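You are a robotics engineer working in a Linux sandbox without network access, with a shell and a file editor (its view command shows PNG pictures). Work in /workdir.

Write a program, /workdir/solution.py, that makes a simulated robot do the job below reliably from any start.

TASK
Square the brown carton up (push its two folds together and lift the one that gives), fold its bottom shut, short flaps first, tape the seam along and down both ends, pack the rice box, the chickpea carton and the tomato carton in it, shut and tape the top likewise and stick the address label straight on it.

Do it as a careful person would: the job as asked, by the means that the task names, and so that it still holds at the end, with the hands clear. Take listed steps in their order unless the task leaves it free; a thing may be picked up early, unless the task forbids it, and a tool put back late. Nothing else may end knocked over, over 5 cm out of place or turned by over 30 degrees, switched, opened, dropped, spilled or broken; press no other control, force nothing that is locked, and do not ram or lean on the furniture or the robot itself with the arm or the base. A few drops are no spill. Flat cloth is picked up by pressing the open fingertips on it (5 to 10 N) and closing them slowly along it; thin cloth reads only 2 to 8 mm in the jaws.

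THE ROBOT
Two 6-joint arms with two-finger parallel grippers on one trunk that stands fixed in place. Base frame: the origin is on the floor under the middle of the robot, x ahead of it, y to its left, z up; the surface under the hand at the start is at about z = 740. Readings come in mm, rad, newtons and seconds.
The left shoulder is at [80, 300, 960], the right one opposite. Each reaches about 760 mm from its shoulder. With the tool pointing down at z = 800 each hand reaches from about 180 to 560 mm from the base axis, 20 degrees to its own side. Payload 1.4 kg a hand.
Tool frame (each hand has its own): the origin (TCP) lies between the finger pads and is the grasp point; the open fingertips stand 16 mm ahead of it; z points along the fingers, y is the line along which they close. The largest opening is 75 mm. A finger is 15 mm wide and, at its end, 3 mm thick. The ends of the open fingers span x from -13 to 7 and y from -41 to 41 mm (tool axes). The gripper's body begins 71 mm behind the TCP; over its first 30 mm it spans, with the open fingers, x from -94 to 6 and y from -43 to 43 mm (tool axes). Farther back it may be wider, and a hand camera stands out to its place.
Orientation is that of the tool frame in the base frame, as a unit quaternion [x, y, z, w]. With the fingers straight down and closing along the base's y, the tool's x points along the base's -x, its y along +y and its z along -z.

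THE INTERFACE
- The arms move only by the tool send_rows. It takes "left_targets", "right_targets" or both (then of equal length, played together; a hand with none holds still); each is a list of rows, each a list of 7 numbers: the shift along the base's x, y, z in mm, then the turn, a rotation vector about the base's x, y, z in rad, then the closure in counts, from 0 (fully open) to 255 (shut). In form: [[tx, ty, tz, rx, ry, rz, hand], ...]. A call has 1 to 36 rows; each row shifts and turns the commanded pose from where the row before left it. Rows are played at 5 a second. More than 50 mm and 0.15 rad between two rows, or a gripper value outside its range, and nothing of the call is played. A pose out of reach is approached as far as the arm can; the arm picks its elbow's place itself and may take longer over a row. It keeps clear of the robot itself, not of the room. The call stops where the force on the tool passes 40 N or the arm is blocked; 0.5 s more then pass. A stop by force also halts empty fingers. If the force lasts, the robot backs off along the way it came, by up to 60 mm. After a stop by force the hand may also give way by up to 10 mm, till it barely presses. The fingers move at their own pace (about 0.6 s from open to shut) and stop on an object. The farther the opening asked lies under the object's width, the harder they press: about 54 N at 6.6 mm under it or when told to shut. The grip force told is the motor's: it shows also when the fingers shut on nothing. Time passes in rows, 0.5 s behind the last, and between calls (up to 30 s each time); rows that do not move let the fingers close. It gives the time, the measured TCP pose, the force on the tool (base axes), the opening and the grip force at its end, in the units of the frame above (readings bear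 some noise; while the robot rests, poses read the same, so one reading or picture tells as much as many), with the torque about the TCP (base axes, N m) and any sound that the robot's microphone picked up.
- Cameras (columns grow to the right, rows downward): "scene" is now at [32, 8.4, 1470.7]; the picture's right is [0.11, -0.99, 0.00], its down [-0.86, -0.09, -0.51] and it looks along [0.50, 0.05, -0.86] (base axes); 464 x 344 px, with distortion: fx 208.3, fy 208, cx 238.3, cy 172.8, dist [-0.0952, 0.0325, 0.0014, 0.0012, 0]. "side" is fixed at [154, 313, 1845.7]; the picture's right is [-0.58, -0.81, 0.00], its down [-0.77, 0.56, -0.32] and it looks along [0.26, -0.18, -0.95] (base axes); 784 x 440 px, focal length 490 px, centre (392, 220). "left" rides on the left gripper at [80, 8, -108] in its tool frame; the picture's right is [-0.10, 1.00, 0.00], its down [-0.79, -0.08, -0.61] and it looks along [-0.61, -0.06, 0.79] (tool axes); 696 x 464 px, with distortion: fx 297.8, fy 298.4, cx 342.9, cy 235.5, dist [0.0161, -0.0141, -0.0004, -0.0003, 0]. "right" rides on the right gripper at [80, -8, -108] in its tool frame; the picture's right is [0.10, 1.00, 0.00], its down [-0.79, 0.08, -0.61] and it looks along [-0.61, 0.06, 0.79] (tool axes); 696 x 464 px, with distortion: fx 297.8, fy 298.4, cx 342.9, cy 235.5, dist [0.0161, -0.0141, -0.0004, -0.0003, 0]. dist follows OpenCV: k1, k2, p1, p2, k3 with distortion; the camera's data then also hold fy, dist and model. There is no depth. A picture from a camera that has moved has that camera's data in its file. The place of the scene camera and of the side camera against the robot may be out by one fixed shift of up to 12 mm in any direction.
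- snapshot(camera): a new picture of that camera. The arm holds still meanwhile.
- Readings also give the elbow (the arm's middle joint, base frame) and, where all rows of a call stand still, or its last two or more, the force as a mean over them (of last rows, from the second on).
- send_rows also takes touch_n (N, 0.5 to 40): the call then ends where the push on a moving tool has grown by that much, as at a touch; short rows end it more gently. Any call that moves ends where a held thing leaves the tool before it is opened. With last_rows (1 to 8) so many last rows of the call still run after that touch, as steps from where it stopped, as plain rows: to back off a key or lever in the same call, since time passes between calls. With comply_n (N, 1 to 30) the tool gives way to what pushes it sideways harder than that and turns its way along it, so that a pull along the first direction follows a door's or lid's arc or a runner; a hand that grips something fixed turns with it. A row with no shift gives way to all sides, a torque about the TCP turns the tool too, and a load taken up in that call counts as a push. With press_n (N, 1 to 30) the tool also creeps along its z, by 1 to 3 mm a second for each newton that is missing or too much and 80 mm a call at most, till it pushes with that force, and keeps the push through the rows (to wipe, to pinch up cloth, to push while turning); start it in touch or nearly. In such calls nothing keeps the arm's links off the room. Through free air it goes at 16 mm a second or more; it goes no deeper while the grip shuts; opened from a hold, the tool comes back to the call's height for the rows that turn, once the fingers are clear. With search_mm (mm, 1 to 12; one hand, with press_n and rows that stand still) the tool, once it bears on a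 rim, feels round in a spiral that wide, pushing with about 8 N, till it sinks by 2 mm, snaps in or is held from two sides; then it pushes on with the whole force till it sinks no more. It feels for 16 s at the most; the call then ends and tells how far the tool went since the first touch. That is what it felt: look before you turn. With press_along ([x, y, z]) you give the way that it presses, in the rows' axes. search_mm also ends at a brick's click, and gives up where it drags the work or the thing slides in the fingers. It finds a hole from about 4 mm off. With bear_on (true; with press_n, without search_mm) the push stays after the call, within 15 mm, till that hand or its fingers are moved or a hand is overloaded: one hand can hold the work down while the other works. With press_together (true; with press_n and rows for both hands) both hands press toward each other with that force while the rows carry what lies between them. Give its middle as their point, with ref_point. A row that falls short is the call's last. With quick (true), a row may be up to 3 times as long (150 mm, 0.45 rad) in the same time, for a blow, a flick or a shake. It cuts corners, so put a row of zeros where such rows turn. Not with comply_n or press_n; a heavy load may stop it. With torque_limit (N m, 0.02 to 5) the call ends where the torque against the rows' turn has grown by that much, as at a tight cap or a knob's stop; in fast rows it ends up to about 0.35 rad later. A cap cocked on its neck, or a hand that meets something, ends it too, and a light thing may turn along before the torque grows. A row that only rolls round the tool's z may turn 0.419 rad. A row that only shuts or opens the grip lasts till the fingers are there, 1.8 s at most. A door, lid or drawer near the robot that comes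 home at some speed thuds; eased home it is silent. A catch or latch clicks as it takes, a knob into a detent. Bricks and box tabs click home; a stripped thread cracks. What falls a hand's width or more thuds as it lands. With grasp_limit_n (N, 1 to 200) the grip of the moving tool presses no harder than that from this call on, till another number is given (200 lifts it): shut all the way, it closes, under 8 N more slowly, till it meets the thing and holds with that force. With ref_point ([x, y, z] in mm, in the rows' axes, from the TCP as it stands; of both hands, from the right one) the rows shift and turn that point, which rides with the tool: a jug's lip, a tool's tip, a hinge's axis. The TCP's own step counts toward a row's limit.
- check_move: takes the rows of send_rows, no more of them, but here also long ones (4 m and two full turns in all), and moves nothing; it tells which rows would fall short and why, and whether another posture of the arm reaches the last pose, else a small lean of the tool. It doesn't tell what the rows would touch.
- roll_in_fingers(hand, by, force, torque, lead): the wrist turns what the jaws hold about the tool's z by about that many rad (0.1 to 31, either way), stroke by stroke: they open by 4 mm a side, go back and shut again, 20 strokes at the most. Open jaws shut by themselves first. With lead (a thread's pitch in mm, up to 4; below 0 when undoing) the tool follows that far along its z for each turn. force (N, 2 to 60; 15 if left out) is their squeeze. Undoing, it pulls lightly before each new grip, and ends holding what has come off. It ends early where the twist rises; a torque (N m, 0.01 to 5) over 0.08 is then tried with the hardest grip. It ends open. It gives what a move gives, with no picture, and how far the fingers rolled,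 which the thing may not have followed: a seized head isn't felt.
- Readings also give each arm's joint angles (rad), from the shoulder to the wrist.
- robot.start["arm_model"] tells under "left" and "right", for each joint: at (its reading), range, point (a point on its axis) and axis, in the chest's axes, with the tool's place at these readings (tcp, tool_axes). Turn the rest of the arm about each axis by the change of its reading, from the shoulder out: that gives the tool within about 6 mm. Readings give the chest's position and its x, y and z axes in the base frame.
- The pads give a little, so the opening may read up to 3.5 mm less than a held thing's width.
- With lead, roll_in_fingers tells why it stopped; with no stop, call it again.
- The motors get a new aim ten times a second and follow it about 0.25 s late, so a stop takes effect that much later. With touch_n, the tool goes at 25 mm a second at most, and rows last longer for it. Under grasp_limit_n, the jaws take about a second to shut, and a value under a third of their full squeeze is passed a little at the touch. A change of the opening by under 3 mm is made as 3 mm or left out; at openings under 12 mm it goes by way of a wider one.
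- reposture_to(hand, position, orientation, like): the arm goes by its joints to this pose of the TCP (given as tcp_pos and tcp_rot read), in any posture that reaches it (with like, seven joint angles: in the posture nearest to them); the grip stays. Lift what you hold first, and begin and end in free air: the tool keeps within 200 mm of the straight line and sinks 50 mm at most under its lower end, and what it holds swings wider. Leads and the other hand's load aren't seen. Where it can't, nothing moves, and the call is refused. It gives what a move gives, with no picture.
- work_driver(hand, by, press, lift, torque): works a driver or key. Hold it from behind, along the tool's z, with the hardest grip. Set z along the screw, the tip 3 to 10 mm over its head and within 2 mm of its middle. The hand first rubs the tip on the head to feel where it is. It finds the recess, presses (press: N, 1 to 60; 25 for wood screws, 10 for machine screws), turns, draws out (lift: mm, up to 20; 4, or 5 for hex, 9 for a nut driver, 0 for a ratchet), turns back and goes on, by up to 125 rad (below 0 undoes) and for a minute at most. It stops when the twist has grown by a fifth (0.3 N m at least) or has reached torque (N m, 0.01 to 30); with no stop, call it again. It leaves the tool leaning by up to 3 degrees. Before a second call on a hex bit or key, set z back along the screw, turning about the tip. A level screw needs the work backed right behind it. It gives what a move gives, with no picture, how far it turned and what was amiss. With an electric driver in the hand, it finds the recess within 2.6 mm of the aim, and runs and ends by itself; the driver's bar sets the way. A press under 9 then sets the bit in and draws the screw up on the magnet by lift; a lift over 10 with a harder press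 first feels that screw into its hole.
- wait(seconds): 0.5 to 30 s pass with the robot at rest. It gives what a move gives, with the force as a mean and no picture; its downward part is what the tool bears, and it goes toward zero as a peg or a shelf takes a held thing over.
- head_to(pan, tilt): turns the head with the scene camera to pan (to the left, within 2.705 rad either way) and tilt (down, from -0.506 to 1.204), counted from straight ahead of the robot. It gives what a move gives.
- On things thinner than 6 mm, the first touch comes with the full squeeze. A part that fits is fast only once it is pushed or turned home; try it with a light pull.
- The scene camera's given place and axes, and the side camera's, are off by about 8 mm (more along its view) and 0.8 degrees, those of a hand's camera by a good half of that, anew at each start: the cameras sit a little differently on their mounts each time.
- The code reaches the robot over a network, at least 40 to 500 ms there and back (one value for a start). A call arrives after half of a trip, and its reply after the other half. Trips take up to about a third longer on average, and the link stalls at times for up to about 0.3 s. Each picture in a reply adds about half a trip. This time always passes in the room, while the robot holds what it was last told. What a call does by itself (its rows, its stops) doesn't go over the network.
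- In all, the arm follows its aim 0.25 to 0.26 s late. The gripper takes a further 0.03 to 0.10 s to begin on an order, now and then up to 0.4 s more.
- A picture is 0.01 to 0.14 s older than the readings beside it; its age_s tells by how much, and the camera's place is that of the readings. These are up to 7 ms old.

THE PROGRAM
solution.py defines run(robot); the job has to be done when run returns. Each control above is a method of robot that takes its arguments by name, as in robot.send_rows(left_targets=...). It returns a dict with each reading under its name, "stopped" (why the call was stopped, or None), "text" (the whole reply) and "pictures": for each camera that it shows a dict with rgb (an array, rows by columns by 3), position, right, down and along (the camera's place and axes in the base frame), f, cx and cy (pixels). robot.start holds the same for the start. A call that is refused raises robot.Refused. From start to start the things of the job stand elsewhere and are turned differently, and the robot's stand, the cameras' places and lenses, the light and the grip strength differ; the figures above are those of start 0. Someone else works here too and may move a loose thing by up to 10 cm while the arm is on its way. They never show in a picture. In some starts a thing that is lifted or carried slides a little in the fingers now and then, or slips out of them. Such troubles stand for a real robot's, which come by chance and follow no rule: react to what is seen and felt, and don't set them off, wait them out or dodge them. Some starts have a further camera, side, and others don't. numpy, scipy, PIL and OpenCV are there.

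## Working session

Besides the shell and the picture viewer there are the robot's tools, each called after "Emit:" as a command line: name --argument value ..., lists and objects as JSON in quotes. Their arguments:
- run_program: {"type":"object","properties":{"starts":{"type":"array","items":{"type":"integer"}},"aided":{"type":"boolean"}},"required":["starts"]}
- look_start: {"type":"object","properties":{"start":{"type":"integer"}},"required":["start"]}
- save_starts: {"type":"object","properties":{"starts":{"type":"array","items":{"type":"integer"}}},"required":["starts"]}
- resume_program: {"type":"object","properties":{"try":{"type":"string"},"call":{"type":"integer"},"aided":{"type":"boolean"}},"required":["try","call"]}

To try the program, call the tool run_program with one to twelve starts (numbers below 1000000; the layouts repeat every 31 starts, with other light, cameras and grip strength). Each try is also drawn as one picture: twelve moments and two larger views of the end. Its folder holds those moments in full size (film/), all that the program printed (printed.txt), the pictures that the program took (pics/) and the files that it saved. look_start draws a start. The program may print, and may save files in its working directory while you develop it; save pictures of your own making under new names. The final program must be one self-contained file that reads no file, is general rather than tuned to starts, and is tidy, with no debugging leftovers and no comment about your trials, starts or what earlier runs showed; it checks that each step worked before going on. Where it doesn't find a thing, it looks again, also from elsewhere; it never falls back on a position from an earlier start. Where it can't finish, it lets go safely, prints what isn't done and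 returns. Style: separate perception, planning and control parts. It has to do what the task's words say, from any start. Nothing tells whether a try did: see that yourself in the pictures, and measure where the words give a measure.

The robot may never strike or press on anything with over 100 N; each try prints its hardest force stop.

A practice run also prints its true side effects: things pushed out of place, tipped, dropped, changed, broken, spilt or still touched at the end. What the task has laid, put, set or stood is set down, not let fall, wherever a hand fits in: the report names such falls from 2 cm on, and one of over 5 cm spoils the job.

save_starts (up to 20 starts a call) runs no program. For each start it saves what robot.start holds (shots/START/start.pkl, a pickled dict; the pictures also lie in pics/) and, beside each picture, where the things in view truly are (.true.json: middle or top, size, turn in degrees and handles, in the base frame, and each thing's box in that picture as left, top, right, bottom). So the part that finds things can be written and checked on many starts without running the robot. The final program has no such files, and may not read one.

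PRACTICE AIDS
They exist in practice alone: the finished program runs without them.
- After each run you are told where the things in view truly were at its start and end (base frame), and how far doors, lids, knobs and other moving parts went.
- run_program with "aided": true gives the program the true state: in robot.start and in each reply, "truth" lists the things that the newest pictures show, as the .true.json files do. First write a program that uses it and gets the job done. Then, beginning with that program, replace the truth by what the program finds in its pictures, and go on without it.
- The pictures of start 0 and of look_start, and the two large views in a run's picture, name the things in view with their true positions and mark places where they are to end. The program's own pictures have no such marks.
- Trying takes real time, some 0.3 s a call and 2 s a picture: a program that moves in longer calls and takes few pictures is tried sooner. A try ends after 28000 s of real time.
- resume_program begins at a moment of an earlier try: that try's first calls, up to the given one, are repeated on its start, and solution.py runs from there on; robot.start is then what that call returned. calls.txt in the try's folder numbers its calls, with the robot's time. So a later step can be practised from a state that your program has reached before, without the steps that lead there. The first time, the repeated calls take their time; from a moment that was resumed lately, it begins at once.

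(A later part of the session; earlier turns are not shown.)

```bash
cd /workdir; cat src/15_plans.py src/20_control.py
```

```text
# ---------------------------------------------------------------- planning: grasps, places and paths

def best(candidates, score, what):
    """The candidate with the highest score, which has to be above zero."""
    top, choice = max(((score(c), c) for c in candidates), key=lambda pair: pair[0])
    print('    best', what, round(top, 2), choice if len(str(choice)) < 60 else '')  # DEV
    if top <= 0:
        raise Failure("no way to " + what)
    return choice


def fitness(hand, poses, opening, boxes, held=NOTHING):
    """1 for poses well within reach and clear of the boxes, 0 or less for those that are not."""
    margin = reach(hand, poses) / 0.2
    if margin <= 0:
        return margin
    return min(1.0, margin, clearance(spheres_at(hand, poses, opening, held), boxes) / 25)


def grasp_from_above(point, flipped, lean):
    """A tool pose in a lying thing's frame that closes across the thing's y."""
    R = turn(EY, -lean) @ frame(-EZ, EY)
    return np.array(point, float), turn(EZ, 180) @ R if flipped else R


def gun_grasps():
    return [grasp_from_above((-80, -17, -3), False, lean) for lean in (10, 20, 30)]


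TAPING_GRASP = grasp_from_above((-45, -17, -5), True, 0)


def item_grasps(name):
    return [grasp_from_above((0, 0, ITEMS[name][2] / 2 - 12), flipped, lean)
            for lean in (5, 15, 25, 35) for flipped in (False, True)]


def grasp_fitness(hand, room, name, pose, grasp, lift=60):
    tool = compose(pose, grasp)
    return fitness(hand, [tool, raised(tool, lift)], 75, room.boxes(name, "table", "carton"))


def between(start, goal, k):
    """The carton on its way from one rest to another."""
    return start.but(xy=start.centre + (goal.centre - start.centre) * k, psi=start.psi + (goal.psi - start.psi) * k,
                     tip=start.tip + (goal.tip - start.tip) * k)


def leaning(hand, point, lean):
    """A tool orientation that points down, leaning away from the arm's shoulder."""
    return turn(EZ, heading(point - ARM[hand].base)) @ turn(EY, -lean) @ frame(-EZ, EY)


class Dragging:
    """Two fingertips pressed on the flat carton slide it over the table."""

    def __init__(self, room, goal):
        self.way = [between(room.carton, goal, k) for k in np.linspace(0, 1, 6)]
        boxes, self.paths = room.boxes("table", "carton"), {}
        for hand, spots in (("left", (70, 95)), ("right", (-240, -265))):
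            def path(choice):
                points = [c.point(choice[0], -choice[1], TABLE + 12) for c in self.way]
                return [tool_at(leaning(hand, p, choice[2]), p) for p in points]

            self.paths[hand] = path(best(itertools.product(spots, (0, 20, 35), (5, 12, 20)), lambda c: fitness(
                hand, path(c) + [raised(path(c)[0], 50)], 0, boxes) - c[2] / 200, "reach the flat carton"))


class Squaring:
    """Fingertip paths that raise the flat carton: the left tip at the fold that stays down, the right at the other."""
    OUTSIDE, BEYOND = 28.0, 133.0

    def __init__(self, room, carton):
        self.carton = carton
        self.left, self.ahead = carton.left, carton.ahead
        boxes = room.boxes(GUN, "table", "carton", *ITEMS)

        def score(hand, **choice):
            vars(self).update(choice)
            return fitness(hand, self.sweep(hand), 0, boxes)

        self.lean = best((15, 20, 8), lambda c: score("left", lean=c), "reach the left fold")
        self.swing = best(range(0, 60, 5), lambda c: score("right", swing=c), "reach the right fold")

    def tool(self, hand, tilt):
        R = turn(self.ahead, -SIDE[hand] * tilt)
        R = R @ turn(self.left, -self.lean) if hand == "left" else turn(EZ, -self.swing) @ R
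        return R @ frame(-EZ, self.left)

    def spoke(self, angle):
        """The direction of the end walls when the carton is open by that angle."""
        return EZ * np.sin(np.radians(angle)) - self.left * np.cos(np.radians(angle))

    def fold(self, hand, angle):
        low = self.carton.point(Carton.LENGTH / 2, 0, TABLE)
        if hand == "left":
            return low
        return low - self.left * Carton.LENGTH + self.spoke(angle) * Carton.WIDTH + EZ * Carton.BOARD

    def at(self, hand, angle):
        tilts = (36, 36, 45, 45) if hand == "left" else (45, 55, 55, 45)
        return tool_at(self.tool(hand, np.interp(angle, (0, 30, 90, 120), tilts)), self.fold(hand, angle))

    def outside(self, hand):
        """Where a fingertip comes down to the table."""
        point = self.fold(hand, 0) + self.left * SIDE[hand] * self.OUTSIDE
        return tool_at(self.at(hand, 0)[1], vec(point[0], point[1], TABLE))

    def sweep(self, hand):
        return [raised(self.outside(hand), 60), self.outside(hand)] + \
               [self.at(hand, a) for a in (0, 30, 60, 90) + (() if hand == "left" else (self.BEYOND,))]


def parking(room, name, keep_clear, side, grasps, also=None):
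    """The place nearest to where a thing is that is clear of some spheres, and the grasp to take it there."""
    now = room.poses[name]
    others = [b for n, pose in room.poses.items() if n != name for b in (part.moved(pose) for part in room.parts(n))]
    grasps = [g for g in grasps if grasp_fitness(side, room, name, now, g) > 0.3]
    places = [(vec(x, SIDE[side] * y, now[0][2]), turn(EZ, yaw)) for x in range(280, 660, 20) for y in range(240, 740, 20)
              for yaw in range(-180, 180, 15)]
    places.sort(key=lambda p: np.linalg.norm(p[0] - now[0]) + 30 * np.linalg.norm(p[1] - now[1]))
    for place in places:
        parts = [part.moved(place) for part in room.parts(name)]
        if parts[len(parts) // 2].corners()[:, 0].min() < room.edge + 10:
            continue
        if also is not None and reach(side, [compose(place, also)]) < 0.15:
            continue
        if clearance(keep_clear, parts) < 25 or clearance(room.spheres(name, place), others) < 35:
            continue
        if also is not None and grasp_fitness(side, room, name, place, also) < 0.7:
            continue
        for grasp in grasps:
            if grasp_fitness(side, room, name, place, grasp) > 0.7:
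                return place, grasp
    return None


class Clamping:
    """A way of holding the carton between both hands by its end walls, and the poses of the line between them."""
    OUTSIDE, LIFT = 26.0, 14.0
    opening, force, way, ends, tools = 0.0, 0.0, [], [], {}

    def at(self, hand, pose, outside=0.0):
        return compose(pose, tool_at(self.tools[hand], EX * SIDE[hand] * (Carton.END + outside)))

    def sweep(self, hand):
        return [self.at(hand, pose) for pose in self.way[::3]] + [self.at(hand, end, self.OUTSIDE) for end in self.ends]

    def follow(self, start, goal, spot, steps, roll=1.0):
        """The way of a spot of the carton's frame; the hands take part in so much of its tipping."""
        cartons = [between(start, goal, k) for k in np.linspace(0, 1, steps)]
        poses = [(c.centre + c.axes @ spot, turn(EZ, c.psi) @ turn(EX, roll * (c.tip - start.tip))) for c in cartons]
        self.ends, self.way = (poses[0], poses[-1]), [raised(pose, self.LIFT) for pose in poses]


class Standing(Clamping):
    """Open fingers keep the carton square while they stand it bottom up."""
    opening, force, SPLAY = 60.0, 10.0, 14.0

    def __init__(self, room, goal):
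        boxes, self.tools = room.boxes("carton", *ITEMS), {}

        def score(hand, choice):
            back = turn(EX, choice[0]) @ EZ
            self.tools[hand] = frame_zx(-SIDE[hand] * EX + back * np.tan(np.radians(self.SPLAY)), -back)
            self.follow(room.carton, goal, EZ * choice[1], 19)
            return fitness(hand, self.sweep(hand), self.opening, boxes) - choice[1] / 400

        choice = best(itertools.product(range(85, 125, 5), (0, 20, 40)), lambda c: score("left", c), "clamp the carton")
        for hand in HANDS:
            score(hand, choice)


class Carrying(Clamping):
    """Closed fingertips carry the braced carton. They hold it where it hangs the way it is to be set down."""
    SPOTS = {(90, 180): (5, 62), (180, 270): (-36, 0), (90, 90): (10, 0), (270, 270): (-18, 0)}

    def __init__(self, room, goal, force):
        start, boxes, self.tools, self.force = room.carton, room.boxes("carton", *ITEMS), {}, force
        self.follow(start, goal, vec(0, *self.SPOTS[start.tip, goal.tip]), 10 if start.tip == goal.tip else 22, 0.8)
        for hand in HANDS:
            def score(lean):
                self.tools[hand] = turn(EX, -lean) @ frame(-EZ - EX * SIDE[hand] * np.tan(np.radians(50)), EX)
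                return fitness(hand, self.sweep(hand), 0, boxes) - abs(lean - 30) / 1000

            score(best(range(0, 100, 10), score, "carry the carton"))


def along_seam(hand, carton, tilt, lean):
    """A tool that comes from its own end of the carton, tilted from upright, with the camera outward."""
    outward = carton.left * SIDE[hand]
    return turn(carton.left, -lean) @ frame_zx(-EZ - outward * np.tan(np.radians(tilt)), outward)


def short_flap_path(hand, carton, angles):
    """A closed fingertip takes a short flap through these angles."""
    outward, poses = carton.left * SIDE[hand], []
    hinge = carton.point(SIDE[hand] * Carton.LENGTH / 2, 0, carton.rim - 2 * Carton.BOARD)
    for angle in angles:
        point = hinge + 60 * (EZ * np.cos(np.radians(angle)) - outward * np.sin(np.radians(angle)))
        poses.append(tool_at(along_seam(hand, carton, np.interp(angle, (40, 100, 145, 175), (60, 40, 22, 4)), 10), point))
    return poses


def long_flap_paths(room, along=-65):
    """The right fingertips draw the far long flap shut while the left ones push the near one."""
    carton, paths = room.carton, {}
    angles = np.linspace(-20, 90, 7)
    for hand, away in (("right", 1), ("left", -1)):
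        def path(choice):
            swing, lean, roll = choice
            points = [carton.on_long_flap(away, a, along, np.interp(a, (0, 90), (70, 58))) for a in angles]
            R = turn(EZ, -SIDE[hand] * swing) @ leaning(hand, points[0], lean) @ turn(EZ, roll)
            points = [points[0] + (EZ * 32 if away > 0 else -carton.ahead * 15)] + points + [points[-1] + EZ * 75]
            return [tool_at(R, p) for p in points]

        def score(choice):
            poses = path(choice)
            margin = reach(hand, poses) / 0.4
            if margin <= 0:
                return margin
            s = spheres_at(hand, poses, 0)
            gaps = [clearance(s[:1], [carton.long_flap(away, 0)]) * 2, clearance(s, room.boxes("carton")),
                    clearance(s[:, 2 * len(FINGER):], [carton.body()])]
            gaps += [clearance(s[k + 1], [carton.long_flap(-away, a)]) + 8 for k, a in enumerate(angles[:-2])]
            if paths:
                gaps.append(gap_between(s, spheres_at("right", paths["right"], 0)).min() / 2)
            return min(1.0, margin, min(gaps) / 25)

        paths[hand] = path(best(itertools.product((-20, 0, 20, 40), (35, 45, 55, 65), (-90, -45, 0, 45, 90)),
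                                score, "reach the long flaps"))
    return paths


class Taping:
    """The gun's roller goes up the right wall, along the seam and down the left wall; the left hand steadies the carton."""
    WALL, TAIL = Carton.END + ROLLER_RADIUS, 50.0
    ROLLER_IN_TOOL = compose(inverse(TAPING_GRASP), (ROLLER, np.eye(3)))[0]

    def __init__(self, room):
        self.room, self.carton = room, room.carton
        self.offset = vec(-4, 0, 14)  # where the readings put the roller less where it is: along, across, up

    def at(self, along, height, nose, press=(0, 0)):
        """A waypoint by the roller's place, the nose's angle from straight down, and the push to the left and down."""
        c = self.carton
        u = -EZ * np.cos(np.radians(nose)) - c.left * np.sin(np.radians(nose))
        R = np.column_stack([u, np.cross(-c.ahead, u), -c.ahead])
        gun = tool_at(R, c.point(*(vec(along, 0, c.rim + height) + self.offset)), ROLLER)
        return compose(gun, TAPING_GRASP) + ([(c.left * press[0] - EZ * press[1], self.ROLLER_IN_TOOL)],)

    def roller(self, tool):
        """Where the roller is at a pose of the tool: along, across, up."""
        c = self.carton
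        d = tool[0] + tool[1] @ self.ROLLER_IN_TOOL - c.point(0, 0, c.rim)
        return vec(d @ c.left, d @ c.ahead, d[2]) - self.offset

    def on_seam(self, height, tilt, force=0.0):
        """The open left fingers, one on each long flap."""
        c = self.carton
        return tool_at(along_seam("left", c, tilt, 0), c.point(50, 0, c.rim + height)) + ([(-EZ * force, TIP)],)

    def beyond_gun(self):
        """The nose's angle at the last corner, and the left fingertips on the far flap with the arm passing over the gun."""
        c, held = self.carton, self.room.spheres(GUN, inverse(TAPING_GRASP))
        guns = {}
        for level in (100, 94, 88, 82):
            last = [self.at(Carton.END - 10, 25, level), self.at(self.WALL + 10, -self.TAIL, level - 16)]
            guns[level] = spheres_at("right", last, 24, held), fitness("right", last, 24, self.room.boxes("carton"), held)

        def pose(along, swing, lean, roll):
            point = c.point(along, 55, c.rim)
            return tool_at(turn(EZ, swing) @ leaning("left", point, lean) @ turn(EZ, roll), point)

        def score(choice):
            (gun, fit), hold = guns[choice[0]], pose(*choice[1:])
            margin = reach("left", [hold, raised(hold, 35)]) / 0.25
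            if margin <= 0:
                return margin
            s = spheres_at("left", [hold], 0)[0]
            return min(fit, margin, clearance(s[2 * len(FINGER):], [c.body()]) / 20, (gap_between(s, gun).min() - 20) / 45)

        choice = best(itertools.product(guns, (-40, -10, 20), (-20, 0), (25, 32, 39, 46), (45, 90)), score, "steady the carton")
        return choice[0], pose(*choice[1:])


REST = {h: (vec(230, SIDE[h] * 520, 990), turn(EZ, SIDE[h] * 50) @ frame(vec(0.3, 0, -1), EY)) for h in HANDS}


# ---------------------------------------------------------------- control

class Hands:
    """Plays paths on both arms. A waypoint is a pose, with a list of (force, tool point) if the tool is to push."""

    def __init__(self, robot, room):
        self.robot, self.room = robot, room
        self.read = robot.start
        self.aim = {h: self.pose(h) for h in HANDS}
        self.goal = dict(self.aim)
        self.closure = {h: 0 for h in HANDS}
        self.weight = {h: [] for h in HANDS}
        self.held = {h: NOTHING for h in HANDS}

    def pose(self, hand):
        return (np.array(self.read[hand + "_tcp_pos"], float),
                Rot.from_quat(self.read[hand + "_tcp_rot"]).as_matrix())

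    def tip(self, hand):
        return compose(self.pose(hand), (TIP, np.eye(3)))[0]

    def force(self, hand):
        return np.array(self.read[hand + "_ft_force"], float)

    def opening(self, hand):
        return float(self.read[hand + "_opening"])

    def heard(self):
        """The sounds of the last call."""
        return " ".join(line[6:] for line in self.read["text"].splitlines() if line.startswith("heard"))

    def set_opening(self, hand, mm):
        """The opening that the next rows of this hand ask for."""
        self.closure[hand] = int(np.clip(round(255 * (1 - mm / 75.0)), 0, 255))

    def command(self, hand, waypoint):
        return ARM[hand].pushing(*waypoint[:2], self.weight[hand] + (waypoint[2] if len(waypoint) > 2 else []))

    def rows(self, paths, speed, spin):
        """Rows for each hand; the hands pass their waypoints together."""
        rows = {h: [] for h in paths}
        at = {h: self.aim[h] for h in paths}
        for k in range(max(len(p) for p in paths.values())):
            steps = {}
            for h, path in paths.items():
                p, R = self.command(h, path[min(k, len(path) - 1)])
                steps[h] = np.concatenate([p - at[h][0], rotvec(R @ at[h][1].T)])
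                at[h] = p, R
            n = max(max(np.linalg.norm(s[:3]) / min(speed / 5, 48), np.linalg.norm(s[3:]) / min(spin / 5, 0.145))
                    for s in steps.values())
            n = max(1, int(np.ceil(n - 1e-6)))
            for h, s in steps.items():
                rows[h] += [s / n] * n
        return rows

    def send(self, rows, **options):
        """One call of the robot. True if all rows were played."""
        self.read = self.robot.send_rows(**options, **{
            h + "_targets": [[float(x) for x in row] + [self.closure[h]] for row in r] for h, r in rows.items()})
        ended = bool(self.read["stopped"]) or "out of reach" in self.read["text"]
        for h, r in rows.items():
            if ended or "press_n" in options:
                self.aim[h] = self.goal[h] = self.pose(h)
            else:
                for row in r:
                    self.aim[h] = self.aim[h][0] + row[:3], Rot.from_rotvec(row[3:]).as_matrix() @ self.aim[h][1]
        self.trace(rows)  # DEV
        return not ended

    def play(self, paths, speed=200.0, spin=0.7, rest=0, **options):
        """Moves the hands through their waypoints. True if they went all the way."""
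        rows = {h: r + [np.zeros(6)] * rest for h, r in self.rows(paths, speed, spin).items()}
        self.goal.update({h: path[-1][:2] for h, path in paths.items()})
        return all(self.send({h: r[first:first + 36] for h, r in rows.items()}, **options)
                   for first in range(0, len(next(iter(rows.values()))), 36))

    def carry(self, poses, force):
        """Both hands press on what is between them and take it through these poses, one to a row."""
        rows = [np.concatenate([b[0] - a[0], rotvec(b[1] @ a[1].T)]) for a, b in zip(poses, poses[1:])]
        middle = poses[0][0] - self.pose("right")[0]
        return self.send({h: rows for h in HANDS}, press_n=force, press_together=True, ref_point=middle.tolist())

    def go(self, hand, *waypoints, **options):
        return self.play({hand: list(waypoints)}, **options)

    def shift(self, hand, d, **options):
        return self.go(hand, (self.goal[hand][0] + d, self.goal[hand][1]), **options)

    def grip(self, hand, mm, rest=3, **options):
        """Opens or shuts the fingers where they are; gives the opening."""
        self.set_opening(hand, mm)
        self.send({hand: [np.zeros(6)] * (rest + 1)}, **options)
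        return self.opening(hand)

    def settle(self, *hands):
        """In free air: lets the next rows make up what the tool lies off its goal."""
        for h in hands:
            self.aim[h] = self.command(h, self.pose(h))

    def trim(self, hand, normal):
        """In touch: lets the next rows make up what the tool lies off its goal, but for the way along the normal."""
        (p, R), (aim_p, aim_R), (goal_p, goal_R) = self.pose(hand), self.aim[hand], self.goal[hand]
        off = p - goal_p
        self.aim[hand] = aim_p + off - normal * (off @ normal), R @ goal_R.T @ aim_R

    def spheres(self, hand):
        return spheres_at(hand, [self.pose(hand)], self.opening(hand), self.held[hand])[0]

    def move(self, hand, pose, *without):
        """Takes a hand to a pose on a path that is clear of the room, but for the named things."""
        other = HANDS[hand == "left"]
        opening = max(self.opening(hand), 75 * (1 - self.closure[hand] / 255))
        for _ in range(2):
            q = route(hand, ARM[hand].joints(self.pose(hand)), ARM[hand].joints(pose), opening, self.held[hand],
                      self.room.boxes(*without), self.spheres(other))
            if q is None:
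                raise Failure("no free way for the %s hand" % hand)
            through = self.play({hand: thinned(list(zip(*ARM[hand].place(q[:-1]))) + [pose])}, speed=240.0)
            self.settle(hand)
            if through or np.linalg.norm(self.pose(hand)[0] - pose[0]) < 12:
                self.goal[hand] = pose
                return
        raise Failure("the %s hand was held up on its way" % hand)

    def picture(self, camera):
        reply = self.robot.snapshot(camera=camera)
        self.seen(camera, reply)  # DEV
        return reply["pictures"][camera]


def thinned(poses):
    """Leaves out poses that are less than a row apart."""
    kept = [poses[0]]
    for pose, after in zip(poses[1:], poses[2:]):
        if np.linalg.norm(after[0] - kept[-1][0]) > 46 or np.linalg.norm(rotvec(after[1] @ kept[-1][1].T)) > 0.135:
            kept.append(pose)
    return kept + poses[1:][-1:]
```

```bash
cd /workdir; cat src/30_job.py dev.py e_gun.py mk.sh lg.sh rl.sh
```

```text
# ---------------------------------------------------------------- the job

class Job:
    def __init__(self, robot):
        self.room = Room()
        self.hands = Hands(robot, self.room)
        self.eyes = Eyes(self.hands, self.room)
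        self.holding = {}

    # ---- things in one hand

    def pick(self, hand, name, grasp, width=75):
        H, room = self.hands, self.room
        H.set_opening(hand, width)
        H.move(hand, raised(compose(room.poses[name], grasp), 75))
        self.eyes.find(name)
        tool = compose(room.poses[name], grasp)
        H.go(hand, raised(tool, 50), tool, speed=120)
        if H.grip(hand, 0, rest=4, grasp_limit_n=200 if name == GUN else 20) < 15:
            raise Failure("the %s is not in the fingers" % name)
        local = compose(inverse(tool), room.poses.pop(name))
        self.holding[hand] = name, grasp
        H.held[hand] = room.spheres(name, local)
        H.weight[hand] = [(EZ * GUN_WEIGHT, local[0] + local[1] @ GUN_MASS_CENTRE)] if name == GUN else [(EZ * 2.5, local[0])]
        H.go(hand, raised(tool, 70), speed=120)

    def put(self, hand, place, width=75):
        H = self.hands
        name, grasp = self.holding[hand]
        tool = compose(place, grasp)
        H.move(hand, raised(tool, 65))
        H.go(hand, raised(tool, 12), speed=120)
        H.go(hand, raised(tool, -12), touch_n=4)
        H.weight[hand], H.held[hand] = [], NOTHING
        H.set_opening(hand, width)
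        H.go(hand, H.pose(hand), rest=3)
        self.room.poses[name] = place
        del self.holding[hand]
        H.go(hand, raised(tool, 75), speed=150)
        H.settle(hand)

    def make_room(self, place):
        room = self.room
        squaring = Squaring(room, place)
        was, room.carton = room.carton, place.but(flat=False)
        tipping = Standing(room, place.but(flat=False, tip=90))
        room.carton = was
        lane = [between(was, place, k).box for k in (0, 0.5, 1)]
        for hand, names in (("left", ("chickpea carton", "rice box")), ("right", ("tomato carton", GUN))):
            keep = np.vstack([spheres_at(hand, squaring.sweep(hand) + tipping.sweep(hand), 30).reshape(-1, 4)] + [b.spheres() for b in lane])
            for name in names:
                if name == GUN:
                    spot = parking(room, name, keep, hand, gun_grasps(), TAPING_GRASP)
                elif clearance(keep, [room.parts(name)[0].moved(room.poses[name])]) < 15:
                    spot = parking(room, name, keep, hand, item_grasps(name))
                else:
                    continue
                print('park', name, spot[0][0], heading(spot[0][1][:, 0]))  # DEV
                self.pick(hand, name, spot[1])
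                self.put(hand, spot[0])

    # ---- the carton

    def touch_down(self, hand, pose):
        """Brings a fingertip down on what lies at that pose; gives how much higher its readings are there."""
        H = self.hands
        H.go(hand, raised(pose, 20), speed=120, rest=1)
        H.settle(hand)
        H.go(hand, raised(pose, -22), touch_n=4)
        return H.pose(hand)[0][2] - pose[0][2]

    def drag(self, goal):
        H = self.hands
        plan = Dragging(self.room, goal)
        for h in HANDS:
            H.set_opening(h, 0)
            H.move(h, raised(plan.paths[h][0], 50))
        level = {h: self.touch_down(h, plan.paths[h][0]) for h in HANDS}
        print('   level', level)  # DEV
        H.play({h: [raised(pose, level[h]) + ([(-EZ * 6, TIP)],) for pose in plan.paths[h]] for h in HANDS}, speed=60, rest=1)
        H.play({h: [raised(plan.paths[h][-1], 60)] for h in HANDS}, speed=120)
        H.settle(*HANDS)
        self.room.carton = goal

    def square(self, spacer=5.0):
        H, plan = self.hands, Squaring(self.room, self.room.carton)
        left = plan.left
        for h in HANDS:
            H.set_opening(h, 0 if h == "left" else spacer)
            H.move(h, raised(plan.outside(h), 60))
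        self.touch_down("left", plan.outside("left"))
        level = self.touch_down("right", plan.outside("right"))
        H.go("right", raised(plan.outside("right"), level + 2.5))
        H.shift("right", left * (2 * plan.OUTSIDE + 30), touch_n=4)
        drift = {h: H.tip(h) - plan.fold(h, 0) for h in HANDS}
        print('   drift', drift, level, 'span', np.linalg.norm(H.tip('left') - H.tip('right')))  # DEV

        def step(angle, force, down=1.5):
            line = unit(plan.fold("left", angle) - plan.fold("right", angle))
            pushes = {"left": -line * vec(1, 1, 0) * force - EZ * down, "right": line * force}
            return {h: (plan.at(h, angle)[0] + drift[h] - EZ * (min(angle, 6) if h == "right" else 0),
                        plan.at(h, angle)[1], [(pushes[h], TIP)]) for h in HANDS}

        def run(*steps, **options):
            H.play({h: [s[h] for s in steps] for h in HANDS}, **options)
            span = np.linalg.norm(H.tip("left") - H.tip("right"))
            print('   span %.1f' % span, H.tip('left') - compose(H.goal['left'], (TIP, np.eye(3)))[0], H.tip('right') - compose(H.goal['right'], (TIP, np.eye(3)))[0])  # DEV
            return span

        for angle, force in ((3, 6), (8, 10), (13, 14), (18, 19)):
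            run(step(angle, force), speed=40, rest=1)
        lw = carton_state(H).get('brown carton left wall', {}).get('now', 0)  # DEV
        if lw < 6 and 'dry' not in os.getcwd(): raise Failure('flat')  # DEV
        run(step(20, 6), step(30, 5), step(45, 5), speed=70)
        run(*[step(a, 4) for a in (60, 75, 90)], speed=70)
        if carton_state(H).get('brown carton left wall', {}).get('now', 90) < 60 and 'dry' not in os.getcwd(): raise Failure('fell')  # DEV

        def arc(angle, force, back=0.0):
            p, R = plan.at("right", angle)
            return p + drift["right"] + plan.spoke(angle) * back, R, [(-(plan.spoke(angle) + EZ) / 2 * force, TIP)]

        H.go("right", arc(90, 7), speed=30)
        carton_state(H)  # DEV
        H.go("left", raised(H.pose("left"), 8), (H.pose("left")[0] + left * 40 + EZ * 60, H.pose("left")[1]), speed=120)
        self.room.carton = self.room.carton.but(xy=self.room.carton.centre + drift["left"], flat=False)
        H.move("left", REST["left"])
        carton_state(H)  # DEV
        H.go("right", arc(100, 7), arc(110, 6), arc(120, 5), arc(plan.BEYOND, 4), speed=60, rest=2)
        carton_state(H)  # DEV
        H.go("right", arc(120, 4), arc(110, 4), arc(100, 3), arc(97, 0, 15), speed=60)
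        H.shift("right", EZ * 30 - left * 60, speed=100)
        H.settle("right")
        carton_state(H)  # DEV

    def transfer(self, plan, goal):
        """Clamps the carton between the hands and takes it to its goal."""
        H, (start, end) = self.hands, plan.ends
        for h in HANDS:
            H.set_opening(h, plan.opening)
            H.move(h, plan.at(h, start, plan.OUTSIDE + 12))
        H.play({h: [plan.at(h, start, 8)] for h in HANDS}, speed=60)
        H.carry([start] * 8 + [raised(start, 7)] + plan.way + [raised(end, k) for k in (8, 2, -2, -4)], plan.force)
        flaps(H)  # DEV
        H.play({h: [plan.at(h, raised(end, -4), 6), plan.at(h, end, plan.OUTSIDE + 12)] for h in HANDS}, speed=40)
        H.settle(*HANDS)
        self.room.carton = goal
        flaps(H)  # DEV

    def carry(self, force=6.0, **changes):
        goal = self.room.carton.but(**changes)
        self.transfer(Carrying(self.room, goal, force), goal)

    def both(self, paths, **options):
        """Takes the closed fingertips to the start of their paths and along them."""
        H = self.hands
        for h in HANDS:
            H.set_opening(h, 0)
            H.move(h, paths[h][0])
        H.play(paths, **options)

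    def fold_short(self, end):
        H, c = self.hands, self.room.carton
        paths = {h: short_flap_path(h, c, np.linspace(-22, end, 12)) for h in HANDS}
        self.both(paths, speed=80, rest=2)
        flaps(H)  # DEV
        H.play({h: paths[h][-2:3:-2] + [raised(paths[h][2], 50)] for h in HANDS}, speed=120)
        flaps(H)  # DEV

    def fold_long(self):
        H = self.hands
        paths = long_flap_paths(self.room)
        self.both({h: paths[h][:-1] for h in HANDS}, speed=70, rest=2)
        flaps(H)  # DEV
        H.play({h: paths[h][-1:] for h in HANDS}, speed=120)
        flaps(H)  # DEV

    def tape(self, force=7.0):
        H, plan = self.hands, Taping(self.room)
        end, wall, tail, r, lean = Carton.END, plan.WALL, plan.TAIL, ROLLER_RADIUS, -18
        level, hold = plan.beyond_gun()

        def roll(*steps, **options):
            H.go("right", *[plan.at(*step) for step in steps], **options)
            roller(self, plan)  # DEV
            return plan.roller(H.pose("right"))

        def feel(axis, *steps):
            """Ends pressing on a face, and corrects the roller's readings by where that is felt."""
            miss = roll(*steps, speed=30, rest=1)[axis] - vec(steps[-1][0], 0, steps[-1][1])[axis]
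            if 'dry' in os.getcwd(): return  # DEV
            plan.offset[axis] += miss

        if DEV['n'] < 117:  # DEV
          H.move("right", plan.at(-wall - 45, 10, lean)[:2])
          H.set_opening("left", 75)
          H.move("left", plan.on_seam(80, 56)[:2], "carton")
          H.go("left", plan.on_seam(48, 47), plan.on_seam(25, 42, 4), plan.on_seam(2, 40, 10), plan.on_seam(0, 40, 13), speed=50, rest=1)
        plan.offset[1] = 6  # DEV
        roll((-wall - 22, -tail, lean), speed=80, rest=1)
        feel(0, (-wall, -tail, lean, (force, 0)))
        roll((-wall, -tail, lean, (force, 0)), (-wall, -12, lean, (force, 0)), speed=22)
        feel(2, (-wall, -6, lean, (4, 0)), (-wall, -2, lean, (1, 0)), (-wall, r + 3, lean), (-end + 9, r + 3, lean),
             (-end + 9, r, lean, (0, force)))
        roll((-end + 9, r, lean, (0, force)), (-40, r, 0, (0, force)), speed=40)
        H.go("left", plan.on_seam(5, 40), plan.on_seam(60, 50), speed=100)
        H.settle("left")
        H.move("left", REST["left"], "carton")
        mark(self, 'half')  # DEV
        roll(*[(a, r, n, (0, force - 1)) for a, n in zip(np.linspace(-30, 100, 7), np.linspace(0, 82, 7))], speed=60)
        feel(2, (end - 14, r, level, (0, force - 1)))
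        H.set_opening("left", 0)
        H.move("left", raised(hold, 35))
        H.go("left", hold, hold + ([(-EZ * 15, TIP)],), speed=50, rest=1)
        H.picture('scene'); mark(self, 'held')  # DEV
        roll((end - 6, r, level, (0, force - 1)), speed=30)
        feel(0, (end - 4, r, level, (0, 1)), (wall + 4, r + 2, level), (wall + 8, -10, level - 4), (wall, -10, level - 4, (-force, 0)))
        roll((wall, -10, level - 4, (-force, 0)), (wall, -tail, level - 16, (-force, 0)), speed=22)
        roll((wall + 10, -tail, level - 16), speed=40)
        H.go("left", hold, raised(hold, 35), speed=100)
        H.settle("left")
        H.move("left", REST["left"])
        mark(self, 'down')  # DEV
        roll((wall + 20, -tail, 50), (wall + 60, -tail + 20, 35), (wall + 60, 70, 20), speed=120)


# ---- development hooks
import pickle, os, sys
np.set_printoptions(precision=1, suppress=True, linewidth=200)
DEV = dict(n=0, truth={}, log=[])
_LOG = None
_print = print
def print(*a, **k):
    global _LOG
    if _LOG is None: _LOG = open('log.txt', 'w')
    _print(*a, **k, file=_LOG, flush=True)
def _trace(s, part):
    DEV['n'] += 1
    o = s.read
    extra = [l for l in o['text'].split('\n') if not l.startswith(('stops so far', 'clock', 'left_', 'right_', 'chest', 'head pan')) and 'joints allow' not in l]
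    out = '%3d t%5.1f' % (DEV['n'], o['clock'])
    for h in part:
        p, R = s.pose(h)
        out += ' | %s %s e%s r%s F%s o%.1f' % (h[0], np.round(s.aim[h][0]).astype(int), p - s.aim[h][0], np.round(np.degrees(rotvec(R @ s.aim[h][1].T))).astype(int), np.round(s.force(h)).astype(int), s.opening(h))
    print(out.replace('  ', ' ').replace('[ ', '['), _short(' ; '.join(extra))[:300])
    DEV['log'].append((DEV['n'], {k: v for k, v in o.items() if k not in ('pictures', 'text')}, dict(s.aim), dict(s.closure)))
    pickle.dump(DEV['log'], open('reads.pkl', 'wb'))
def _seen(s, camera, reply):
    DEV['n'] += 1
    for t in reply.get('truth', []) or []:
        DEV['truth'][t['name']] = t
    DEV['last_truth'] = {t['name']: t for t in reply.get('truth', []) or []}
    pic = reply['pictures'][camera]
    cv2.imwrite('p%03d_%s.jpg' % (DEV['n'], camera), pic['rgb'][:, :, ::-1] if camera in ('scene', 'side') else pic['rgb'][::-1, ::-1, ::-1], [1, 92])
    pickle.dump(dict(pic=pic, truth=DEV['last_truth'], read={k: v for k, v in s.read.items() if k not in ('pictures', 'text', 'arm_model')}), open('p%03d_%s.pkl' % (DEV['n'], camera), 'wb'))
    print('%3d picture %s' % (DEV['n'], camera))
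Hands.trace = _trace
Hands.seen = _seen
def camR(along, right=(0, 1, 0)):
    return frame(along, right) @ frame([-0.61, 0, 0.79], [0, 1, 0]).T
def look(H, h, target, along, dist, right=(0, 1, 0)):
    R = camR(along, right); c = np.array(target) - unit(along) * dist
    p = c - R @ vec(80, 0, -108)
    if H.model[h].margin(p, R) < 0: print('UNREACH look', p, H.model[h].solve(p, R)[0]); return
    H.go(h, p, R); return H.picture(h)
def carton_state(H, cam='side'):
    H.picture(cam)
    T = DEV['last_truth']
    s = ' '.join('%s=%d' % (''.join(w[0] for w in n.split()[2:]), t['now']) for n, t in sorted(T.items()) if 'now' in t)
    for n in ('brown carton inside',) + tuple(DEV.get('watch', ())):
        if n in T: s += ' | %s %s y%d t%s' % (n[-6:], np.array(T[n].get('centre', T[n].get('top'))).astype(int), T[n]['yaw'], T[n].get('tilt', ''))
    s += ' | ' + ' '.join(str(T[n]) for n in T if 'tape' in n and 'gun' not in n)
    print('    ', s)
    return T
def _short(t):
    import re
    t = re.sub(r'stopped in row (\d+) \((\w)\w+ hand\): the force on the tool changed by as much.*?tool got', r'TOUCH\1\2', t)
    t = t.replace(' (the readings are from after the stop); the commanded pose is now the measured one', '').replace('the force on the tool passed its limit at', 'FORCE')
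    return t.replace(' hand out of reach, approached as far as the arm can', ' OUT').replace(' (1 is at the shoulder)', '')


def flaps(H):
    T=carton_state(H)
    print('       ',' '.join('%s%s%s'%(n[13:14],np.array(T[n]['centre']).astype(int),T[n].get('tilt','')) for n in ('brown carton','brown carton back wall','brown carton left wall','brown carton right wall') if n in T))
    return T
class Eyes:
    def __init__(s,H,room): s.H,s.room=H,room
    def T(s):
        s.H.picture('side'); return DEV['truth']
    def survey(s):
        for t in s.H.robot.start['truth']: DEV['truth'][t['name']]=t
        for h in HANDS: s.H.move(h,REST[h])
        if 'dry' not in os.getcwd():
            s.H.picture('side')
            for pan in (0.55,-0.55,0):
                s.H.robot.head_to(pan=pan,tilt=1.0); DEV['n']+=1; s.H.picture('scene')
        T=DEV['truth']; room=s.room
        for n in list(ITEMS)+[GUN,FEEDER]: s.find(n,False)
        room.carton=Carton(T['brown carton']['centre'],T['brown carton']['yaw']+180,flat=True)
        room.edge=min(room.parts(n)[0].moved(room.poses[n]).corners()[:,0].min() for n in ITEMS)-20
    def find(s,n,look=True):
        T=s.T() if look and 'dry' not in os.getcwd() else DEV['truth']
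        if look and 'dry' in os.getcwd(): return
        t=T[{GUN:'red tape gun',FEEDER:'address label'}.get(n,n)]; R=turn(EZ,t['yaw'])
        if n in ITEMS and n in s.room.poses and R[:,0]@s.room.poses[n][1][:,0]<0: R=turn(EZ,t['yaw']+180)
        s.room.poses[n]=(np.array(t['centre']),R)
def _find_carton(s):
    if 'dry' in os.getcwd(): return
    T=carton_state(s.H); c=s.room.carton; A=DEV['truth']
    if c.flat:
        t=T.get('brown carton')
        if t: c=c.but(xy=t['centre'],psi=t['yaw']+180)
    else:
        P=[[np.array(T[n]['centre']) for n in pair] for pair in (('brown carton left wall','brown carton right wall'),('brown carton','brown carton back wall')) if all(n in T for n in pair)]
        if P: c=c.but(xy=(P[0][0]+P[0][1])/2)
        elif 'brown carton inside' in T and c.tip in (90,270): t=T['brown carton inside']; c=c.but(xy=t.get('top',t.get('centre')))
        if 'brown carton' in T: c=c.but(psi=90+wrap(T['brown carton']['yaw']+90,180))
    print('   carton',c.tip,c.centre,c.psi,'was',s.room.carton.centre,s.room.carton.psi); s.room.carton=c
Eyes.find_carton=_find_carton
def mark(J,label=''):
    H=J.hands
    st=dict(hands={k:v for k,v in vars(H).items() if k not in('robot','room','read')},poses=J.room.poses,edge=J.room.edge,carton=dict(xy=J.room.carton.centre,psi=J.room.carton.psi,tip=J.room.carton.tip,flat=J.room.carton.flat,shut=J.room.carton.shut),job={k:v for k,v in vars(J).items() if k not in('room','hands','eyes')},truth=DEV['truth'])
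    pickle.dump(st,open('state%03d.pkl'%DEV['n'],'wb')); print('=== MARK',DEV['n'],label)
def resume(robot,run,call):
    import glob
    J=Job(robot); d=glob.glob('/workdir/runs/%s*'%run)[0]; st=pickle.load(open(d+'/state%03d.pkl'%call,'rb'))
    vars(J.hands).update(st['hands']); J.room.poses=st['poses']; J.room.edge=st['edge']; J.room.carton=Carton(**st['carton']); vars(J).update(st['job']); DEV['truth']=st['truth']
    DEV['log']=[x for x in pickle.load(open(d+'/reads.pkl','rb')) if x[0]<=call]; DEV['n']=call
    return J
def resume2(robot,run,call,mrun,mcall):
    import glob
    J=resume(robot,mrun,mcall); d=glob.glob('/workdir/runs/%s*'%run)[0]
    DEV['log']=[x for x in pickle.load(open(d+'/reads.pkl','rb')) if x[0]<=call]; DEV['n']=call
    J.hands.aim=dict(DEV['log'][-1][2]); J.hands.goal={h:J.hands.pose(h) for h in HANDS}; J.hands.closure=dict(DEV['log'][-1][3])
    return J
def look_pose(target,cam,right=None):
    along=unit(np.array(target,float)-cam); R=camR(along,np.cross(EZ,along) if right is None else right)
    return np.array(cam,float)-R@vec(80,0,-108),R
def run(robot):
    import traceback
    try: exp(robot)
    except Exception: print(traceback.format_exc()[-900:])
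def roller(J,plan):
    if 'dry' in os.getcwd(): return
    c=J.room.carton; g=compose(J.hands.pose('right'),inverse(TAPING_GRASP))
    J.hands.picture('side'); T=DEV['last_truth']; t=T.get('red tape gun'); tr=''
    if t and 'handles' in t:
        d=unit(np.array(t['handles'][0])-t['centre']); d0=unit(g[1]@vec(-93.2,-17.6,0)); Rt=Rot.from_rotvec(np.cross(d0,d)).as_matrix()@g[1]
        q=np.array(t['centre'])+Rt@ROLLER-c.point(0,0,c.rim); tr=vec(q@c.left,q@c.ahead,q[2])
    i=T.get('brown carton inside',{})
    print('     ROLLER est',plan.roller(J.hands.pose('right')),'true',tr,'off',plan.offset,'| carton',i.get('centre',i.get('top')),i.get('yaw'),[T[n]['now'] for n in T if n.endswith('flap') and 'now' in T[n]])
def roller_(J,plan,*steps,**o):
    J.hands.go('right',*[plan.at(*s) for s in steps],**o); roller(J,plan); return plan.roller(J.hands.pose('right'))
def see(J,hand,target,cams):
    H=J.hands; opts=[]
    for cam in cams:
        for r in range(0,360,30):
            al=unit(target-cam); P=look_pose(target,cam,turn(al,r)@np.cross(EZ,al))
            opts.append((fitness(hand,[P],30,J.room.boxes(),H.held[hand])-abs(wrap(r))/2000,r,P))
    f,r,P=max(opts,key=lambda o:o[0]); print('see',round(f,2),r)
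    H.move(hand,P); H.picture(hand)
def see_right_wall(J):
    c=J.room.carton
    see(J,'right',c.point(-123,-60,c.rim+40),[c.point(-a,-b,c.rim+z) for a in (330,400) for b in (100,200) for z in (60,140)])
#!/bin/bash
cd /workdir; cat src/*.py dev.py e_gun.py e.py > solution.py; python3 -m py_compile solution.py
#!/bin/bash
d=$(ls -d /workdir/runs/${1:-}* | tail -1); grep -v "picture" $d/log.txt | cut -c1-${2:-230}
#!/bin/bash
# compact log for taping
d=$(ls -d /workdir/runs/${1:-}* | tail -1); grep -v -e "picture" -e "^        \[" $d/log.txt | sed -E 's/ \| r \[[^]]*\] e\[[^]]*\] r\[[^]]*\]//; s/ o2[0-9.]+//; s/ off \[[^]]*\]//; s/\] (-?[0-9.]+|None) \[.*/] \1/' | tr '\n' '~' | sed 's/~     ROLLER//g' | tr '~' '\n' | sed -E 's/ +/ /g' | cut -c1-${2:-200}
```

Emit:
resume_program --try "046_start20" --call 174 --aided true

```text
start 20: the program ran to its end; ended at 355 s after 8 calls; force stops 0; side effects: none; picture: runs/047_start20/film.png
truly, at the start (base frame, mm): brown carton middle [498.0, -26.0, 742.0], turned -85.0 degrees; rice box middle [381.0, 338.0, 760.0], turned 3.0 degrees; brown carton inside top [454.0, -30.0, 828.0], turned -85.0 degrees; chickpea carton middle [424.0, 209.0, 761.0], turned 163.0 degrees; tomato carton middle [335.0, -531.0, 759.0], turned 114.0 degrees; address label middle [658.0, 221.0, 815.0], turned -88.0 degrees; brown carton back bottom flap middle [419.0, -203.0, 752.0], turned to 0.0 degrees (shut 90.0, open 0.0); brown carton front bottom flap middle [405.0, -34.0, 742.0], turned to 0.0 degrees (shut 90.0, open 0.0); brown carton left bottom flap middle [406.0, 2.0, 749.0], turned to 0.0 degrees (shut 90.0, open 0.0); brown carton back wall middle [512.0, -195.0, 752.0], turned to 178.0 degrees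 (shut 90.0, open 0.0); brown carton left wall middle [496.0, 9.0, 749.0], turned to 2.0 degrees (shut 90.0, open 0.0); brown carton left top flap middle [585.0, 16.0, 749.0], turned to 0.0 degrees (shut 90.0, open 0.0); brown carton back top flap middle [606.0, -188.0, 752.0], turned to 0.0 degrees (shut 90.0, open 0.0); label feeder middle [684.0, 222.0, 777.0], turned -88.0 degrees; brown carton front top flap middle [592.0, -19.0, 742.0], turned to 0.0 degrees (shut 90.0, open 0.0); red tape gun middle [556.0, -405.0, 769.0], turned 7.0 degrees
truly, at the end (base frame, mm): brown carton middle [353.0, -2.0, 876.0], turned -87.0 degrees; rice box middle [381.0, 338.0, 760.0], turned 3.0 degrees; brown carton inside top [440.0, 3.0, 921.0], turned -87.0 degrees; chickpea carton middle [538.0, 338.0, 761.0], turned 136.0 degrees; tomato carton middle [335.0, -531.0, 759.0], turned 114.0 degrees; address label middle [658.0, 221.0, 815.0], turned -88.0 degrees; brown carton right top flap middle [446.0, -121.0, 787.0], turned to 1.4 degrees (shut 90.0, open 0.0); brown carton left top flap middle [434.0, 120.0, 787.0], turned to 1.4 degrees (shut 90.0, open 0.0); brown carton right wall middle [446.0, -122.0, 876.0], turned to 87.7 degrees (shut 90.0, open 0.0); brown carton left wall middle [434.0, 121.0, 876.0], turned to 87.7 degrees (shut 90.0, open 0.0); brown carton right bottom flap middle [446.0, -79.0, 922.0], turned to 92.2 degrees (shut 90.0, open 0.0); brown carton back top flap middle [528.0, 1.0, 783.0], turned to -1.3 degrees (shut 90.0, open 0.0); brown carton left bottom flap middle [435.0, 78.0, 922.0], turned to 92.1 degrees (shut 90.0, open 0.0); brown carton back wall middle [527.0, 1.0, 876.0], turned to 92.3 degrees (shut 90.0, open 0.0); brown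 carton front top flap middle [354.0, -2.0, 783.0], turned to 1.4 degrees (shut 90.0, open 0.0); label feeder middle [684.0, 222.0, 777.0], turned -88.0 degrees
truly, parts that move: brown carton back bottom flap turns from 90 (shut) to 0 (open) degrees: 0 at the start, 0 to 90.3 on the way, 90.2 at the end; brown carton front bottom flap turns from 90 (shut) to 0 (open) degrees: 0 at the start, 0 to 90.2 on the way, 90.1 at the end; brown carton left bottom flap turns from 90 (shut) to 0 (open) degrees: 0 at the start, 0 to 92.7 on the way, 92.1 at the end; brown carton back wall turns from 90 (shut) to 0 (open) degrees: 178 at the start, 92.3 to 178 on the way, 92.3 at the end; brown carton left wall turns from 90 (shut) to 0 (open) degrees: 2 at the start, 2 to 87.7 on the way, 87.7 at the end; brown carton left top flap turns from 90 (shut) to 0 (open) degrees: 0 at the start, 0 to 9.8 on the way, 1.4 at the end; brown carton back top flap turns from 90 (shut) to 0 (open) degrees: 0 at the start, -1.3 to 0 on the way, -1.3 at the end; brown carton front top flap turns from 90 (shut) to 0 (open) degrees: 0 at the start, -1.7 to 1.5 on the way, 1.4 at the end
```

```bash
cd /workdir; ./lg.sh 047 230
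```

```text
    best carry the carton 0.95 70
    best carry the carton 0.96 60
175 t341.6 | l [501 174 885] e[-0.5 0.  1.2] r[0 0 0] F[0 0 -1] o0.0 
176 t343.6 | r [514 -173 887] e[-0.4 -1.8 0.3] r[0 0 0] F[-1 0 1] o0.0 
177 t344.8 | l [502 144 885] e[-0. -0.4 -1.8] r[0 0 0] F[0 0 0] o0.0 | r [513 -143 887] e[-0.1 1.9 0.1] r[0 0 0] F[1 -1 -1] o0.0 
178 t352.2 | l [478 122 772] e[0. 0. 0.] r[0 0 0] F[-1 3 1] o0.0 | r [476 -121 769] e[0. 0. 0.] r[0 0 0] F[0 -3 0] o0.0 
     bbf=90 bw=92 fbf=90 ftf=1 lbf=92 ltf=9 lw=87 rbf=92 rw=87 | inside [440   3 921] y-87 t | 
        [353  -1 876]90 b[527   1 876] l[435 121 876] r[ 446 -122  876]
180 t354.6 | l [476 174 777] e[-0.5 -3.5 -0.8] r[-1 0 0] F[-1 0 0] o0.0 | r [478 -174 776] e[0.4 5. 1.8] r[1 0 0] F[-2 0 1] o0.0 
     bbf=90 fbf=90 ftf=1 lbf=92 ltf=1 lw=87 rbf=92 rw=87 | inside [440   3 921] y-87 t | 
        [353  -2 876]90 l[434 121 876] r[ 446 -122  876]
     bbf=90 fbf=90 ftf=1 lbf=92 ltf=1 lw=87 rbf=92 rw=87 | inside [440   3 921] y-87 t | 
   carton 180 [440.   -0.5 828.5] 93.0 was [470.    0.  828.5] 90
=== MARK 182 lying
```

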